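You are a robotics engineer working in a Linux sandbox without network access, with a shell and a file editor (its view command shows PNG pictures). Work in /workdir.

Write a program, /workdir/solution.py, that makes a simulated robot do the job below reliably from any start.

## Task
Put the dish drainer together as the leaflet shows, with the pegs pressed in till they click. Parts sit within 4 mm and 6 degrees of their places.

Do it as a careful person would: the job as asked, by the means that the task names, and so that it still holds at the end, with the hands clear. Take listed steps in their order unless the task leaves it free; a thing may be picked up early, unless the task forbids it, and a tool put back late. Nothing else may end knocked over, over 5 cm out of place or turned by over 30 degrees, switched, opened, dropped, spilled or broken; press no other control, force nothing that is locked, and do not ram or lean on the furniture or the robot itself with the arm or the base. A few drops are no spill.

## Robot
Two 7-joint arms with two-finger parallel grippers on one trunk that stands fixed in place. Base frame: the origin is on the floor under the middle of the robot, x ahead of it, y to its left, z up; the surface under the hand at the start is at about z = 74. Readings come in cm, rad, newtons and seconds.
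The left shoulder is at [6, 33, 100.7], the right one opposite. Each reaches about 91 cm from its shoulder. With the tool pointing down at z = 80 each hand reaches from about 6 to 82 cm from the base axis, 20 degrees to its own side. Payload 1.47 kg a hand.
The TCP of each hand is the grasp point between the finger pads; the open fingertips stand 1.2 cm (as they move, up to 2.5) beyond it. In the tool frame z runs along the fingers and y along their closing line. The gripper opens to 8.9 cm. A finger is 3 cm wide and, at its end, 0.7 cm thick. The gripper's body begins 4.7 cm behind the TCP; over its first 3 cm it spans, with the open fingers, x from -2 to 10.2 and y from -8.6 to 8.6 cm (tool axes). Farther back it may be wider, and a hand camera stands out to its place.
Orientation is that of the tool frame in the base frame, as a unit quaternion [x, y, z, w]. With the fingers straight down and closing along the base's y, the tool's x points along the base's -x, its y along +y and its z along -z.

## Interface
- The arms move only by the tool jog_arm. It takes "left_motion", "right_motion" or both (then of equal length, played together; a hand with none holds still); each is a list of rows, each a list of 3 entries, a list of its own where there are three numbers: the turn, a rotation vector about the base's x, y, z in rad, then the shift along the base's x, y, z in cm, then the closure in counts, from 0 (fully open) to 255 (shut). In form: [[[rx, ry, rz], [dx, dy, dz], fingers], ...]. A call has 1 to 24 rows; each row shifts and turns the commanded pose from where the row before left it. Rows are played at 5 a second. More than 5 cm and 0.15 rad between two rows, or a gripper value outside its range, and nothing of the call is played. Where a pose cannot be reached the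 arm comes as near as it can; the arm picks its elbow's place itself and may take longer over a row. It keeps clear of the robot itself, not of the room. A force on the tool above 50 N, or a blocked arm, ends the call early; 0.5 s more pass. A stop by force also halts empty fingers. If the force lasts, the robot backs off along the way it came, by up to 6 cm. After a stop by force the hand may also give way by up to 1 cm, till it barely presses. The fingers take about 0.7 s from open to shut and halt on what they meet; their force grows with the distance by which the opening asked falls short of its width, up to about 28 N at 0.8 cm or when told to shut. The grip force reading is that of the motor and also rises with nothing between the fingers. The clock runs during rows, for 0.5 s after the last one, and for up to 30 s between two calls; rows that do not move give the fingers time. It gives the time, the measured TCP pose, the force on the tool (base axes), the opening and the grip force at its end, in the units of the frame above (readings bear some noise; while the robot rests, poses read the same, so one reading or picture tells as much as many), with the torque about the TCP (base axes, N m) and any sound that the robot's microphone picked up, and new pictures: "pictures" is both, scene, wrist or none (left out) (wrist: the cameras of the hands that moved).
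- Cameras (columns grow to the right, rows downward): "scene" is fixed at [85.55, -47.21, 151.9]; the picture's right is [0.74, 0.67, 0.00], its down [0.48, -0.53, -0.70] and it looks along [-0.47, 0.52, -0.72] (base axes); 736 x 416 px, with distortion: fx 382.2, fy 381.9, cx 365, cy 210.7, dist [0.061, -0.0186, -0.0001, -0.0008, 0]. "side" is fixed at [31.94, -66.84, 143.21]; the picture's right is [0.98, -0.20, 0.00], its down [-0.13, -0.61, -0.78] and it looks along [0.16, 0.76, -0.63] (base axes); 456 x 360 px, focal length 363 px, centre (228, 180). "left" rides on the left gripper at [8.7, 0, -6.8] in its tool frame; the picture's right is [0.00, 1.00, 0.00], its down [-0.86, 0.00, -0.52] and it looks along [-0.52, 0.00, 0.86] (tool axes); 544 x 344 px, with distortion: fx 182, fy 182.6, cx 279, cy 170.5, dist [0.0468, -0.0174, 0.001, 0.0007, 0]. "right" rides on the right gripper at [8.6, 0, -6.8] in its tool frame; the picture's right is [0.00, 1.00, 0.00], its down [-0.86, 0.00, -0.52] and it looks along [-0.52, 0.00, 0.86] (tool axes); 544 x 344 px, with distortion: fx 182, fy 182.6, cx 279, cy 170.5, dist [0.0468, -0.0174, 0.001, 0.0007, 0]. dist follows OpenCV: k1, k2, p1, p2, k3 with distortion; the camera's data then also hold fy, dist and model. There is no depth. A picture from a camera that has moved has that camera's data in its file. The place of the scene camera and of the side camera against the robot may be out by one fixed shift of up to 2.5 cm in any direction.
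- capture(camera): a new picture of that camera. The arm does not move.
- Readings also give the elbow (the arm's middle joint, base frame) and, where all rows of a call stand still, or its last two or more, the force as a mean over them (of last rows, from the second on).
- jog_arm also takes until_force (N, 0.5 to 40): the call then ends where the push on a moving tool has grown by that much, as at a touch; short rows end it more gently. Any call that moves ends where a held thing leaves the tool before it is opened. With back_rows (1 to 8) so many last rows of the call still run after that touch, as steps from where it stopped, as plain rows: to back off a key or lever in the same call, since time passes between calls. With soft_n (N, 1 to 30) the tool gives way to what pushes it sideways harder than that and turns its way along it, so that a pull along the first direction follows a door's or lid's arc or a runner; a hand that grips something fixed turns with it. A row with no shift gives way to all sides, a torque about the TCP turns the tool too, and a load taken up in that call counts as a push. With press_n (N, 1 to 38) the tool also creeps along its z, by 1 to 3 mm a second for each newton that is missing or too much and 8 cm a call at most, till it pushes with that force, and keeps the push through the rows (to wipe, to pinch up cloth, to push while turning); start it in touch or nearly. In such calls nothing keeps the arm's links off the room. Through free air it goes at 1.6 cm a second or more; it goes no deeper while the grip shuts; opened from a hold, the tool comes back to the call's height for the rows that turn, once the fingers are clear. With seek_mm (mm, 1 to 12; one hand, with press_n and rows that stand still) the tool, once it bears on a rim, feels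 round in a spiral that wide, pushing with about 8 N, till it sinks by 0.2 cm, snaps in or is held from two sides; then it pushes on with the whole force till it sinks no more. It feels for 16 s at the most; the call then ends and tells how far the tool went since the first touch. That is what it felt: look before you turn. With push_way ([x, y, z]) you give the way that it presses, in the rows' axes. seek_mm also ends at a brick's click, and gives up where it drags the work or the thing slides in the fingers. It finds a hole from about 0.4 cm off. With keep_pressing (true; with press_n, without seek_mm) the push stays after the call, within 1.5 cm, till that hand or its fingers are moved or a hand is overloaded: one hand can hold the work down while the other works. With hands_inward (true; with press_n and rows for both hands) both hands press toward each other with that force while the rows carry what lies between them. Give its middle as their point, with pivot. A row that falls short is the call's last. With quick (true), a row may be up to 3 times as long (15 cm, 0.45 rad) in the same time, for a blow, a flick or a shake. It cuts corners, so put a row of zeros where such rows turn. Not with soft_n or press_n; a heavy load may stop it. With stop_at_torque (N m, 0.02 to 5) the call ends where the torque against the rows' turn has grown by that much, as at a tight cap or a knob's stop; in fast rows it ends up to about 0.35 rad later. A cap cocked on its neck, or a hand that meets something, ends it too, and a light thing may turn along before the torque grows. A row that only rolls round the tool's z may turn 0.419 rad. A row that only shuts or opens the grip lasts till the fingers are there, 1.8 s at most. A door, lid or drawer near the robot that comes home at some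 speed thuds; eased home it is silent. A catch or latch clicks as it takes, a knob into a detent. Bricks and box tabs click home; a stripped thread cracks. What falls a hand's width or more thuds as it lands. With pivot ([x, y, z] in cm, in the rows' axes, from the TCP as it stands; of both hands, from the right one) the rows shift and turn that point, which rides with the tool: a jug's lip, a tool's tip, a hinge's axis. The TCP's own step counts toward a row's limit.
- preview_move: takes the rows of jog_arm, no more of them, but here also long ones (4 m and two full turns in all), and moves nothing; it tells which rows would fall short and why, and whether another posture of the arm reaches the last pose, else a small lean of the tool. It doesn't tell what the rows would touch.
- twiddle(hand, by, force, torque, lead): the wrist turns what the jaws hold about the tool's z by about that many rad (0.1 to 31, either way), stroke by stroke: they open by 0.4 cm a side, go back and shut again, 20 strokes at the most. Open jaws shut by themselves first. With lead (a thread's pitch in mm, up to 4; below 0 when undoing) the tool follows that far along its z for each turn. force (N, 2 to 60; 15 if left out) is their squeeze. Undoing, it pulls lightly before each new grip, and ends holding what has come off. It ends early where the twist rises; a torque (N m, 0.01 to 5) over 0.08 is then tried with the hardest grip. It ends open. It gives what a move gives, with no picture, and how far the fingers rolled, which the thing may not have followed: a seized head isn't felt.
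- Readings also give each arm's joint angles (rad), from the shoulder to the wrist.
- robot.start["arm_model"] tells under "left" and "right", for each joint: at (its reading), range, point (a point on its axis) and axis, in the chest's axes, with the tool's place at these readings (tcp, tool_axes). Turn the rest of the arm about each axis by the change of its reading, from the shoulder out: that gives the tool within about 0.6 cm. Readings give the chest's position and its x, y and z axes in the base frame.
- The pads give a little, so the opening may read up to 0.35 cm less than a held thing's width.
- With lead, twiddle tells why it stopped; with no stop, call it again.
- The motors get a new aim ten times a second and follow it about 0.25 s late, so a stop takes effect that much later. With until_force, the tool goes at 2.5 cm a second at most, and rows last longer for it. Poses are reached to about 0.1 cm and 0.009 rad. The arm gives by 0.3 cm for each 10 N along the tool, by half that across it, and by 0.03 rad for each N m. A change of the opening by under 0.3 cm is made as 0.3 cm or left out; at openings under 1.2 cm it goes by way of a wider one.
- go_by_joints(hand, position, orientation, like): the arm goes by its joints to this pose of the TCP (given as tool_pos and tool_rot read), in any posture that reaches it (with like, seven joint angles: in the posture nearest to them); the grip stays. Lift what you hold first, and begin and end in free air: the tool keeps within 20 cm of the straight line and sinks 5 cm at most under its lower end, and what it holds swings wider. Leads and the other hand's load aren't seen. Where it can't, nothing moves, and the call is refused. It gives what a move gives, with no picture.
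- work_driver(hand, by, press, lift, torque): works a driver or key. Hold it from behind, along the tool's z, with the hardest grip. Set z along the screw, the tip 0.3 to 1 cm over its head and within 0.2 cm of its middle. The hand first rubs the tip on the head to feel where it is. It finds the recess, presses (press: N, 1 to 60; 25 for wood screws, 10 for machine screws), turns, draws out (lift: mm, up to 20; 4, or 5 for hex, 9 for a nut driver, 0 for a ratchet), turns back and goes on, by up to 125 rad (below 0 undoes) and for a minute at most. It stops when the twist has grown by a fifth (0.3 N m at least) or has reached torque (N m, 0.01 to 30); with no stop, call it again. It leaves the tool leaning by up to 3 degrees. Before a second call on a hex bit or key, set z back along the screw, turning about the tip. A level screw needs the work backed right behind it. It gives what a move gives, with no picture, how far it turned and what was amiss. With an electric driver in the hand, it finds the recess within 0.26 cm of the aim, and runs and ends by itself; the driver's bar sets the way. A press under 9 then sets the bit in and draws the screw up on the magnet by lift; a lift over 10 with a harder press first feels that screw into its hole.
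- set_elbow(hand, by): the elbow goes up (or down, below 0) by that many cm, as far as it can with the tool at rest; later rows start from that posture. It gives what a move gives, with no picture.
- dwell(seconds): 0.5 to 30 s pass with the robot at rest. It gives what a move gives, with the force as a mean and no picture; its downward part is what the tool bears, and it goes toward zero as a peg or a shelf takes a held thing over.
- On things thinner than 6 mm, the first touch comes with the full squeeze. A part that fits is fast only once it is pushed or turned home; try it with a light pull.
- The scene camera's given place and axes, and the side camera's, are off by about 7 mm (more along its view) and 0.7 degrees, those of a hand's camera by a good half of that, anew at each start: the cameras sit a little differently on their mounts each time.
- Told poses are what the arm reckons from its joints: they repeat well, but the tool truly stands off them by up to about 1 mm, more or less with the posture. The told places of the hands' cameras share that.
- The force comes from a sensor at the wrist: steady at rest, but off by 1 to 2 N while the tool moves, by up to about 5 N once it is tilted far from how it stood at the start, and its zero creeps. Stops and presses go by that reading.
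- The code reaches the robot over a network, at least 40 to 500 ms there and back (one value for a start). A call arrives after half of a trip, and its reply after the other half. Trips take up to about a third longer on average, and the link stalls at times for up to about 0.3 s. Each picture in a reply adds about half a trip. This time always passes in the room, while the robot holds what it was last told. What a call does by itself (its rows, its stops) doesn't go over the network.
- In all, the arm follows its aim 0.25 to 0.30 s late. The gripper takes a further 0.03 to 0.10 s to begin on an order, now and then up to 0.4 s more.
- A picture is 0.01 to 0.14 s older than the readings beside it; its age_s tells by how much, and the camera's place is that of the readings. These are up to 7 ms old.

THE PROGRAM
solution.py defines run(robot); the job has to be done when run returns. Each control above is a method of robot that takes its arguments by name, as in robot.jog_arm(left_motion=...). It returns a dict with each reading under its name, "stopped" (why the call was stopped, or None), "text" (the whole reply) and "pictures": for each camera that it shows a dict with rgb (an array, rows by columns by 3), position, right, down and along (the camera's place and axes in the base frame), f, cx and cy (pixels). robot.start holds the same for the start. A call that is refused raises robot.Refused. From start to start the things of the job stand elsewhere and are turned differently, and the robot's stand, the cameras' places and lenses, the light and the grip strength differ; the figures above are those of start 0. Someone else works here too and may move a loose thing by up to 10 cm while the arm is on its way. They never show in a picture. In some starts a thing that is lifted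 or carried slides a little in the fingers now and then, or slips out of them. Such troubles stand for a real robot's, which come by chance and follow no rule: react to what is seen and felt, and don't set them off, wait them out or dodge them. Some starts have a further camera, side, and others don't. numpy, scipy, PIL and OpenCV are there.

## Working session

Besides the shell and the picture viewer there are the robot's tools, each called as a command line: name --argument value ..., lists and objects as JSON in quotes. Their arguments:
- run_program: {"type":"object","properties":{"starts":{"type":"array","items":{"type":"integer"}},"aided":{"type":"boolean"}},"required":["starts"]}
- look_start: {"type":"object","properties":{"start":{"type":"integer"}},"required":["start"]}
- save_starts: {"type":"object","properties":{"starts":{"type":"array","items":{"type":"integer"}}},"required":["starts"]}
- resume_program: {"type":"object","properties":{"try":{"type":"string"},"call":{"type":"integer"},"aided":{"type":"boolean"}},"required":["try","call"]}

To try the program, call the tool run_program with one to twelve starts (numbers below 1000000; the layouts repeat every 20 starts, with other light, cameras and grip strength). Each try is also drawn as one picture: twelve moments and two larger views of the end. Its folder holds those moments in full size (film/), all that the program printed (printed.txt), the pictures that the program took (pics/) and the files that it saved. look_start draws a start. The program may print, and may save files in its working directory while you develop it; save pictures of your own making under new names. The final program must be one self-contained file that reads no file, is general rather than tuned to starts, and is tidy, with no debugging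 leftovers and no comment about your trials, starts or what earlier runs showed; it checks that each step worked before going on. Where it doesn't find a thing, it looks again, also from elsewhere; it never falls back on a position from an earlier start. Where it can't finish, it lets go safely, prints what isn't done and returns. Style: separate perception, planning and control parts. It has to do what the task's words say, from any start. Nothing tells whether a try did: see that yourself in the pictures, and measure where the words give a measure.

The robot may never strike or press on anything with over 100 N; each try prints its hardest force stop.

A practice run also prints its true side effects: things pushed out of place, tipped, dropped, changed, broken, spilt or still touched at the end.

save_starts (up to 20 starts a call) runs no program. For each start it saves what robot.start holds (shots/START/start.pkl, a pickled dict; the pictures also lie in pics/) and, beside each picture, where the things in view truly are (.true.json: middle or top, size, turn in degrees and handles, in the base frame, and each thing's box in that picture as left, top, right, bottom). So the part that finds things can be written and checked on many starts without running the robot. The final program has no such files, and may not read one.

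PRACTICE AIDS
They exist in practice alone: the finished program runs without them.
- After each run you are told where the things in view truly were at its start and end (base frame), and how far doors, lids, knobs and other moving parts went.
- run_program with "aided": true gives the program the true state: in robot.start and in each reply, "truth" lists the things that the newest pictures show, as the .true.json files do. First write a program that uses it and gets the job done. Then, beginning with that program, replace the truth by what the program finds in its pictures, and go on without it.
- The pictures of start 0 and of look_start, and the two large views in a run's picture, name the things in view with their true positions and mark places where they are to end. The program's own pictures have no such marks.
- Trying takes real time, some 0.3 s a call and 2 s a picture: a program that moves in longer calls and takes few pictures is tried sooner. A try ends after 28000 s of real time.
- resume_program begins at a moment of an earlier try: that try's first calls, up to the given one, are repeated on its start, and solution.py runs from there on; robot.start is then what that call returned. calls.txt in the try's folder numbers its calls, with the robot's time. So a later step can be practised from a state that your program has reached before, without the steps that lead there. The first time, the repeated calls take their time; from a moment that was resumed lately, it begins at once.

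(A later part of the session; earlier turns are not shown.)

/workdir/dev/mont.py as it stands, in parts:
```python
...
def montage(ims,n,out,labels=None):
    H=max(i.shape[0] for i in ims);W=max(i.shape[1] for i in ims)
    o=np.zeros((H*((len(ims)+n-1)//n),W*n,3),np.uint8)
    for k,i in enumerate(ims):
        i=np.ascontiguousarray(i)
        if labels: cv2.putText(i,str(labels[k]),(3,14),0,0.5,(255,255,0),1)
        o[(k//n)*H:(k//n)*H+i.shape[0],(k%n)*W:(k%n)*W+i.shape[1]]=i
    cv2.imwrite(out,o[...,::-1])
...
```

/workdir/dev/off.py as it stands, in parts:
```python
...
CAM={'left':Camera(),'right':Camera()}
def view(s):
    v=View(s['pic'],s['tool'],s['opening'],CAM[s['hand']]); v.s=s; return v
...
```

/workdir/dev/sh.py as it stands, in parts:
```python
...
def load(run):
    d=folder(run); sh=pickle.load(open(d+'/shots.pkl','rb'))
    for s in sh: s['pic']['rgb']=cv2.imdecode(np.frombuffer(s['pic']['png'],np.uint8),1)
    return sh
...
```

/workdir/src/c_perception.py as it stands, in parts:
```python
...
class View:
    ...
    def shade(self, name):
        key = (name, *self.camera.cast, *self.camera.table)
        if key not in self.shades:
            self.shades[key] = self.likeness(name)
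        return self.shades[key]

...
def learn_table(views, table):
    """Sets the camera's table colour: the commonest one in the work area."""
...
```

run_program --starts '[23,24,27,29,25,26]' --aided true

```text
start 23: the program ran to its end; ended at 483 s after 261 calls; force stops 0; side effects: none; picture: runs/017_start23/film.png
truly, at the start (base frame, cm): drainer base middle [48.8, -8.8, 75.6], turned 88.0 degrees; tall hoop middle [59.9, 32.5, 79.8], turned -94.0 degrees; tall hoop middle [59.0, 17.5, 79.8], turned -94.0 degrees; tall hoop middle [44.3, 25.9, 79.8], turned -94.0 degrees; tall hoop middle [43.8, 18.5, 79.8], turned -94.0 degrees; low hoop middle [59.5, 25.0, 78.1], turned -94.0 degrees; low hoop middle [44.8, 33.4, 78.1], turned -94.0 degrees; cutlery cup middle [38.1, -32.6, 79.6], turned -156.0 degrees; cup divider middle [40.8, -46.5, 80.5], turned -93.0 degrees; drain spout middle [53.6, -49.1, 76.0], turned -119.0 degrees; glass peg middle [62.4, -34.1, 80.8], turned 87.0 degrees; glass peg middle [62.1, -40.6, 80.8], turned 87.0 degrees; glass peg middle [61.8, -47.1, 80.8], turned 87.0 degrees; hoop board middle [51.9, 25.5, 75.6], turned -94.0 degrees; cutlery cup board middle [51.0, -41.5, 75.7], turned -93.0 degrees; leaflet middle [80.8, -8.3, 87.3], turned -88.0 degrees
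truly, at the end (base frame, cm): drainer base middle [48.8, -8.8, 75.6], turned 88.0 degrees; tall hoop middle [59.9, 32.5, 79.8], turned -94.0 degrees; tall hoop middle [59.0, 17.5, 79.8], turned -94.0 degrees; tall hoop middle [44.3, 25.9, 79.8], turned -94.0 degrees; tall hoop middle [43.8, 18.5, 79.8], turned -94.0 degrees; low hoop middle [59.5, 25.0, 78.1], turned -94.0 degrees; low hoop middle [44.8, 33.4, 78.1], turned -94.0 degrees; cutlery cup middle [38.1, -32.6, 79.6], turned -156.0 degrees; cup divider middle [40.8, -46.5, 80.5], turned -93.0 degrees; drain spout middle [53.6, -49.1, 76.0], turned -119.0 degrees; glass peg middle [62.4, -34.1, 80.8], turned 87.0 degrees; glass peg middle [62.1, -40.6, 80.8], turned 87.0 degrees; glass peg middle [61.8, -47.1, 80.8], turned 87.0 degrees; cutlery cup board middle [51.0, -41.5, 75.7], turned -93.0 degrees
Looking again, as the base and the two boards weren't all found.
Looking again, as the base and the two boards weren't all found.
Looking again, as the base and the two boards weren't all found.
Looking again, as the base and the two boards weren't all found.
Looking again, as the base and the two boards weren't all found.
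Looking again, as the base and the two boards weren't all found.
Looking again, as the base and the two boards weren't all found.
Looking again, as the base and the two boards weren't all found.
Not fitted: spout, tall hoop, tall hoop, tall hoop, tall hoop, low hoop, low hoop, cup, divider, peg, peg, peg

start 24: the program ran to its end; ended at 1100 s after 636 calls; force stops 0; side effects: none; picture: runs/017_start24/film.png
truly, at the start (base frame, cm): drainer base middle [48.6, 4.2, 75.6], turned -88.0 degrees; tall hoop middle [54.1, 45.4, 79.8], turned -93.0 degrees; tall hoop middle [53.2, 30.5, 79.8], turned -93.0 degrees; tall hoop middle [38.5, 38.8, 79.8], turned -93.0 degrees; tall hoop middle [38.0, 31.3, 79.8], turned -93.0 degrees; low hoop middle [53.6, 37.9, 78.1], turned -93.0 degrees; low hoop middle [38.9, 46.3, 78.1], turned -93.0 degrees; cutlery cup middle [37.4, -21.8, 79.6], turned -49.0 degrees; cup divider middle [36.9, -34.0, 80.5], turned -90.0 degrees; drain spout middle [41.5, -36.7, 76.0], turned -6.0 degrees; glass peg middle [57.8, -20.3, 80.8], turned 90.0 degrees; glass peg middle [57.8, -26.8, 80.8], turned 90.0 degrees; glass peg middle [57.9, -33.3, 80.8], turned 90.0 degrees; cutlery cup board middle [46.9, -28.4, 75.7], turned -90.0 degrees; hoop board middle [46.1, 38.4, 75.6], turned -93.0 degrees; leaflet middle [74.7, 4.6, 87.3], turned -89.0 degrees
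truly, at the end (base frame, cm): drainer base middle [48.5, 4.2, 75.6], turned -88.0 degrees; tall hoop middle [51.4, 7.0, 79.8], turned -87.0 degrees; tall hoop middle [51.3, 10.6, 79.8], turned -88.0 degrees; tall hoop middle [51.2, 14.2, 79.8], turned -88.0 degrees; tall hoop middle [51.0, 17.8, 79.8], turned -87.0 degrees; low hoop middle [51.7, -0.2, 78.1], turned -88.0 degrees; low hoop middle [51.6, 3.4, 78.1], turned -88.0 degrees; cutlery cup middle [53.2, -6.8, 79.6], turned -88.0 degrees; cup divider middle [53.2, -6.8, 80.9], turned -88.0 degrees; drain spout middle [43.8, -13.9, 75.9], turned -88.0 degrees; glass peg middle [40.7, 15.4, 81.0], turned 62.0 degrees; glass peg middle [41.0, 6.9, 81.0], turned 62.0 degrees; glass peg middle [41.3, -1.5, 81.0], turned 33.0 degrees; hoop board middle [46.1, 38.4, 75.6], turned -93.0 degrees; pepperoni pizza slice middle [51.5, -60.0, 76.0], turned -87.0 degrees
Looking again, as the cup isn't where it was.
All parts are fitted.

start 27: the program ran to its end; ended at 988 s after 547 calls; force stops 0; side effects: none; picture: runs/017_start27/film.png
truly, at the start (base frame, cm): drainer base middle [47.1, 9.9, 75.6], turned 162.0 degrees; tall hoop middle [53.9, 51.5, 79.8], turned -103.0 degrees; tall hoop middle [50.4, 36.9, 79.8], turned -103.0 degrees; tall hoop middle [37.4, 47.7, 79.8], turned -103.0 degrees; tall hoop middle [35.6, 40.4, 79.8], turned -103.0 degrees; low hoop middle [52.1, 44.2, 78.1], turned -103.0 degrees; low hoop middle [39.1, 55.0, 78.1], turned -103.0 degrees; cutlery cup middle [56.1, -32.6, 79.6], turned 89.0 degrees; cup divider middle [37.5, -29.2, 80.5], turned -83.0 degrees; drain spout middle [39.0, -9.3, 75.1], turned -2.0 degrees; glass peg middle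 [56.8, -13.4, 80.8], turned 97.0 degrees; glass peg middle [57.6, -19.8, 80.8], turned 97.0 degrees; glass peg middle [58.3, -26.3, 80.8], turned 97.0 degrees; hoop board middle [44.8, 45.9, 75.6], turned -103.0 degrees; cutlery cup board middle [46.8, -22.6, 75.7], turned -83.0 degrees; leaflet middle [77.7, 7.4, 87.3], turned -89.0 degrees
truly, at the end (base frame, cm): drainer base middle [47.1, 9.9, 75.6], turned 162.0 degrees; tall hoop middle [48.7, 6.3, 79.8], turned -18.0 degrees; tall hoop middle [52.1, 5.1, 79.8], turned -18.0 degrees; tall hoop middle [55.6, 3.9, 79.8], turned 162.0 degrees; tall hoop middle [59.0, 2.9, 79.8], turned 162.0 degrees; low hoop middle [45.3, 7.4, 78.1], turned 162.0 degrees; low hoop middle [41.9, 8.4, 78.1], turned 162.0 degrees; cutlery cup middle [35.2, 9.5, 79.6], turned 162.0 degrees; cup divider middle [35.3, 9.4, 80.9], turned 162.0 degrees; drain spout middle [31.9, 20.8, 75.9], turned 162.0 degrees; glass peg middle [60.4, 13.4, 81.0], turned 132.0 degrees; glass peg middle [52.3, 16.1, 81.0], turned -48.0 degrees; glass peg middle [44.2, 18.8, 81.0], turned 41.0 degrees; hoop board middle [44.8, 45.9, 75.6], turned -103.0 degrees; pepperoni pizza slice middle [51.5, -55.0, 76.0], turned -87.0 degrees
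All parts are fitted.

start 29: the program ran to its end; ended at 1132 s after 709 calls; force stops 0; side effects: none; picture: runs/017_start29/film.png
truly, at the start (base frame, cm): drainer base middle [41.0, -10.2, 75.6], turned -161.0 degrees; tall hoop middle [49.0, 38.8, 79.8], turned -90.0 degrees; tall hoop middle [49.1, 23.8, 79.8], turned -90.0 degrees; tall hoop middle [33.9, 31.3, 79.8], turned -90.0 degrees; tall hoop middle [33.9, 23.8, 79.8], turned -90.0 degrees; low hoop middle [49.1, 31.3, 78.1], turned -90.0 degrees; low hoop middle [33.8, 38.8, 78.1], turned -90.0 degrees; cutlery cup middle [41.4, -43.2, 79.6], turned -117.0 degrees; cup divider middle [31.5, -44.0, 80.5], turned -90.0 degrees; drain spout middle [58.7, -36.9, 75.5], turned 87.0 degrees; glass peg middle [52.5, -30.5, 80.8], turned 90.0 degrees; glass peg middle [52.5, -37.0, 80.8], turned 90.0 degrees; glass peg middle [52.5, -43.5, 80.8], turned 90.0 degrees; hoop board middle [41.5, 31.3, 75.6], turned -90.0 degrees; leaflet middle [71.6, -8.4, 87.3], turned -88.0 degrees; cutlery cup board middle [41.5, -38.5, 75.7], turned -90.0 degrees
truly, at the end (base frame, cm): drainer base middle [41.0, -10.2, 75.6], turned -161.0 degrees; tall hoop middle [48.0, -10.9, 79.8], turned -160.0 degrees; tall hoop middle [44.6, -12.1, 79.8], turned -160.0 degrees; tall hoop middle [51.4, -9.7, 79.8], turned -160.0 degrees; tall hoop middle [54.8, -8.6, 79.8], turned -160.0 degrees; low hoop middle [37.8, -14.5, 78.1], turned -160.0 degrees; low hoop middle [41.1, -13.3, 78.1], turned -160.0 degrees; cutlery cup middle [31.8, -18.0, 79.6], turned 19.0 degrees; cup divider middle [31.8, -17.9, 80.9], turned -160.0 degrees; drain spout middle [22.3, -10.8, 75.9], turned -161.0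 degrees; glass peg middle [49.4, 0.7, 81.0], turned 51.0 degrees; glass peg middle [41.4, -2.1, 81.0], turned 50.0 degrees; glass peg middle [33.4, -5.0, 81.0], turned 53.0 degrees; cutlery cup board middle [41.7, -38.3, 75.7], turned -89.0 degrees; hoop board middle [41.5, 31.3, 75.6], turned -90.0 degrees; pepperoni pizza slice middle [46.5, -70.0, 76.0], turned -87.0 degrees
Searching, as the tall hoop slipped out of the fingers.
Searching, as the divider slipped out of the fingers.
All parts are fitted.

start 25: the program ran to its end; ended at 986 s after 529 calls; force stops 0; side effects: none; picture: runs/017_start25/film.png
truly, at the start (base frame, cm): drainer base middle [38.5, 0.8, 75.6], turned -91.0 degrees; tall hoop middle [51.5, 40.2, 79.8], turned -85.0 degrees; tall hoop middle [52.7, 25.3, 79.8], turned -85.0 degrees; tall hoop middle [37.0, 31.5, 79.8], turned -85.0 degrees; tall hoop middle [37.6, 24.1, 79.8], turned -85.0 degrees; low hoop middle [52.1, 32.8, 78.1], turned -85.0 degrees; low hoop middle [36.3, 39.0, 78.1], turned -85.0 degrees; cutlery cup middle [52.0, -51.2, 79.5], turned -58.0 degrees; cup divider middle [30.0, -45.4, 80.5], turned -86.0 degrees; drain spout middle [29.6, -34.0, 76.0], turned 11.0 degrees; glass peg middle [49.9, -30.3, 80.8], turned 94.0 degrees; glass peg middle [50.4, -36.8, 80.8], turned 94.0 degrees; glass peg middle [50.9, -43.3, 80.8], turned 94.0 degrees; leaflet middle [67.7, -9.0, 87.3], turned -92.0 degrees; hoop board middle [44.5, 32.1, 75.6], turned -85.0 degrees; cutlery cup board middle [39.6, -39.1, 75.7], turned -86.0 degrees
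truly, at the end (base frame, cm): drainer base middle [38.5, 0.8, 75.6], turned -91.0 degrees; tall hoop middle [41.6, 3.4, 79.8], turned -91.0 degrees; tall hoop middle [41.6, 7.1, 79.8], turned -91.0 degrees; tall hoop middle [41.7, 10.6, 79.8], turned -91.0 degrees; tall hoop middle [41.8, 14.2, 79.8], turned -91.0 degrees; low hoop middle [41.3, -3.8, 78.1], turned -91.0 degrees; low hoop middle [41.5, -0.2, 78.1], turned -91.0 degrees; cutlery cup middle [42.5, -10.4, 79.6], turned -91.0 degrees; cup divider middle [42.5, -10.4, 80.9], turned 89.0 degrees; drain spout middle [32.6, -17.0, 75.9], turned -91.0 degrees; glass peg middle [31.4, 12.4, 81.0], turned 60.0 degrees; glass peg middle [31.2, 4.0, 81.0], turned 60.0 degrees; glass peg middle [31.0, -4.5, 81.0], turned 59.0 degrees; cutlery cup board middle [39.5, -39.1, 75.7], turned -86.0 degrees; pepperoni pizza slice middle [46.5, -70.0, 76.0], turned -87.0 degrees; hoop board middle [44.5, 32.1, 75.6], turned -85.0 degrees
All parts are fitted.

start 26: the program ran to its end; ended at 1125 s after 674 calls; force stops 0; side effects: none; picture: runs/017_start26/film.png
truly, at the start (base frame, cm): drainer base middle [51.3, -9.1, 75.6], turned -34.0 degrees; tall hoop middle [63.0, 34.0, 79.8], turned -93.0 degrees; tall hoop middle [62.1, 19.0, 79.8], turned -93.0 degrees; tall hoop middle [47.4, 27.4, 79.8], turned -93.0 degrees; tall hoop middle [46.9, 19.9, 79.8], turned -93.0 degrees; low hoop middle [62.5, 26.5, 78.1], turned -93.0 degrees; low hoop middle [47.8, 34.9, 78.1], turned -93.0 degrees; cutlery cup middle [47.8, -32.6, 79.6], turned 93.0 degrees; cup divider middle [42.4, -46.7, 80.5], turned -92.0 degrees; drain spout middle [57.4, -50.7, 76.0], turned -23.0 degrees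; glass peg middle [63.8, -34.0, 80.8], turned 88.0 degrees; glass peg middle [63.6, -40.5, 80.8], turned 88.0 degrees; glass peg middle [63.4, -47.0, 80.8], turned 88.0 degrees; cutlery cup board middle [52.5, -41.6, 75.7], turned -92.0 degrees; hoop board middle [54.9, 27.0, 75.6], turned -93.0 degrees; leaflet middle [83.6, -9.4, 87.3], turned -85.0 degrees
truly, at the end (base frame, cm): drainer base middle [51.2, -9.2, 75.6], turned -34.0 degrees; tall hoop middle [50.7, -5.2, 79.8], turned 146.0 degrees; tall hoop middle [47.8, -3.1, 79.8], turned -34.0 degrees; tall hoop middle [44.8, -1.1, 79.8], turned -34.0 degrees; tall hoop middle [41.8, 1.0, 79.8], turned -34.0 degrees; low hoop middle [56.7, -9.2, 78.1], turned -34.0 degrees; low hoop middle [53.6, -7.2, 78.1], turned -35.0 degrees; cutlery cup middle [62.8, -12.1, 79.6], turned 146.0 degrees; cup divider middle [62.9, -12.1, 80.9], turned -34.0 degrees; drain spout middle [62.9, -23.7, 75.9], turned -34.0 degrees; glass peg middle [37.6, -8.8, 81.0], turned 56.0 degrees; glass peg middle [44.6, -13.6, 81.0], turned 57.0 degrees; glass peg middle [51.6, -18.4, 81.0], turned 57.0 degrees
Looking again, as the fingers missed the spout.
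Looking again, as the spout can't be brought to its place.
All parts are fitted.
```

```bash
cd /workdir; head -8 runs/017_start23/log.txt | cut -c1-200; cat /tmp/cover.txt | cut -c1-250; cd dev; export OMP_NUM_THREADS=1; python3 - <<'E'
from off import *
sh=load('17.23'); ss=sh[:6]; ims=[]
for h in CAM: learn_table([view(s) for s in ss if s['hand']==h],74); print(CAM[h].table)
for s in (ss[0],ss[2],ss[3],ss[5]):
    v=view(s); ims+=[s['pic']['rgb'],(np.dstack([v.shade('wood'),v.shade('table'),v.shade('base')])*255).astype(np.uint8)]
montage([cv2.resize(i,None,fx=.6,fy=.6,interpolation=cv2.INTER_AREA) for i in ims],4,'/tmp/a.png')
E
```

```text
rect base [(1.48, array([49., -9.]), -90)]
rect wood [(1.37, array([52., 26.]), -3), (0.71, array([ 50., -41.]), 0)]
leaflet 1.474 [71. -9.] 3.0
rect base [(1.47, array([49., -9.]), -90)]
rect wood [(1.34, array([52., 25.]), -3), (0.75, array([ 50., -41.]), -3)]
leaflet 1.512 [71. -9.] 3.0
TROUBLE over the base and the two boards weren't all found call 35
rect base [(1.49, array([49., -9.]), -90)]
spout side 12 / 12 80s w2.05/l15/c6 w5.4/l0/c3 -cupw5.4/l15/c3 w2.05/l0/c6 w5.4/l15/c2 w5.4/l15/c7 w5.4/l0/c2 -cupw5.4/l0/c2 w2.05/l0/c6 w5.4/l15/c2 w5.4/l15/c2 w5.4/l0/c3
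spout top 11 / 12 177s w5.4/l0/c4 -cupw3.4/l0/c7 w5.4/l45/c8 w3.4/l15/c4 w3.4/l0/c6 w5.4/l0/c2 w5.4/l15/c2 w3.4/l0/c7 w3.4/l15/c4 w5.4/l0/c3 w3.4/l0/c7
     201 table [ 52. -19.  75.] pick
spout back 11 / 12 263s w2.05/l15/c7 -cupw3.4/l0/c6 w3.4/l0/c7 w3.4/l70/c4 w3.4/l0/c7 w3.4/l15/c7 w2.05/l15/c7 w3.4/l0/c6 w3.4/l15/c7 w3.4/l0/c6 w3.4/l0/c6
     201 table [ 52. -19.  77.] pick
[0.167 0.061 4.753]
[0.129 0.088 4.662]
```

View /tmp/a.png

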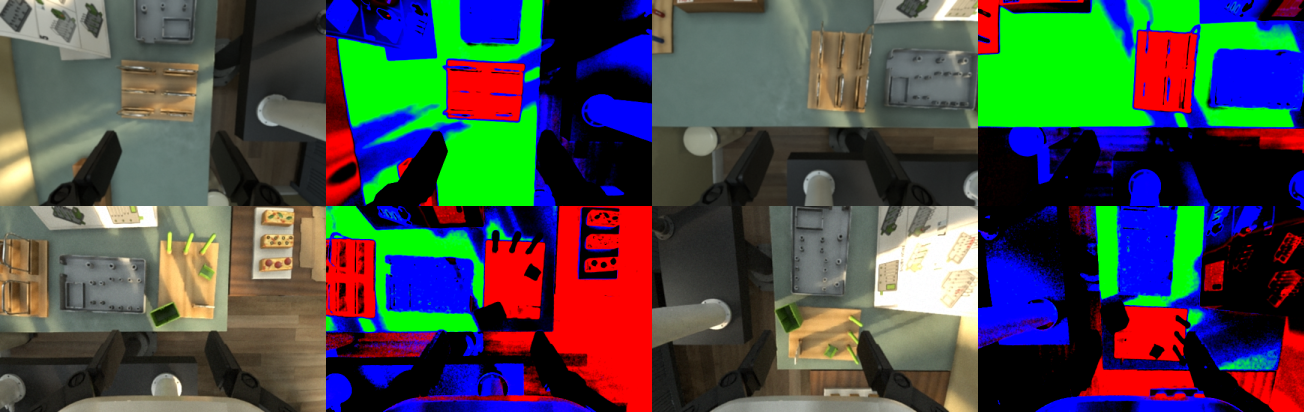

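```bash
cd /workdir; cat /tmp/cover.txt; ps aux | grep -c "cover.py"; wc -l src/*; ls runs | tail -20
```

```text
spout side 12 / 12 80s w2.05/l15/c6 w5.4/l0/c3 -cupw5.4/l15/c3 w2.05/l0/c6 w5.4/l15/c2 w5.4/l15/c7 w5.4/l0/c2 -cupw5.4/l0/c2 w2.05/l0/c6 w5.4/l15/c2 w5.4/l15/c2 w5.4/l0/c3
spout top 11 / 12 177s w5.4/l0/c4 -cupw3.4/l0/c7 w5.4/l45/c8 w3.4/l15/c4 w3.4/l0/c6 w5.4/l0/c2 w5.4/l15/c2 w3.4/l0/c7 w3.4/l15/c4 w5.4/l0/c3 w3.4/l0/c7
     201 table [ 52. -19.  75.] pick
spout back 11 / 12 263s w2.05/l15/c7 -cupw3.4/l0/c6 w3.4/l0/c7 w3.4/l70/c4 w3.4/l0/c7 w3.4/l15/c7 w2.05/l15/c7 w3.4/l0/c6 w3.4/l15/c7 w3.4/l0/c6 w3.4/l0/c6
     201 table [ 52. -19.  77.] pick
cup wide 4 / 12 15s w0.28/l57/c12 w0.28/l57/c12 w0.28/l57/c12 w0.28/l57/c13
     203 table [ 37. -41.  77.] nopick
     204 board [ 59. -27.  78.] nopick
     205 table [ 51. -26.  77.] nopick
     206 board [ 58. -34.  78.] nopick
     207 table [ 54. -21.  77.] nopick
     209 board [ 42. -30.  78.] nopick
     210 board [ 49. -25.  78.] nopick
     211 board [ 50. -39.  78.] nopick
2
   113 src/a_geom.py
   293 src/b_kit.py
   676 src/c_perception.py
   662 src/d_plan.py
   166 src/e_control.py
   598 src/f_job.py
  2508 total
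010_start9
011_start5
011_start8
012_start0
012_start1
012_start3
012_start6
013_start2
013_start6
014_start6
014_start8
015_start0
015_start1
016_start0
017_start23
017_start24
017_start25
017_start26
017_start27
017_start29
```

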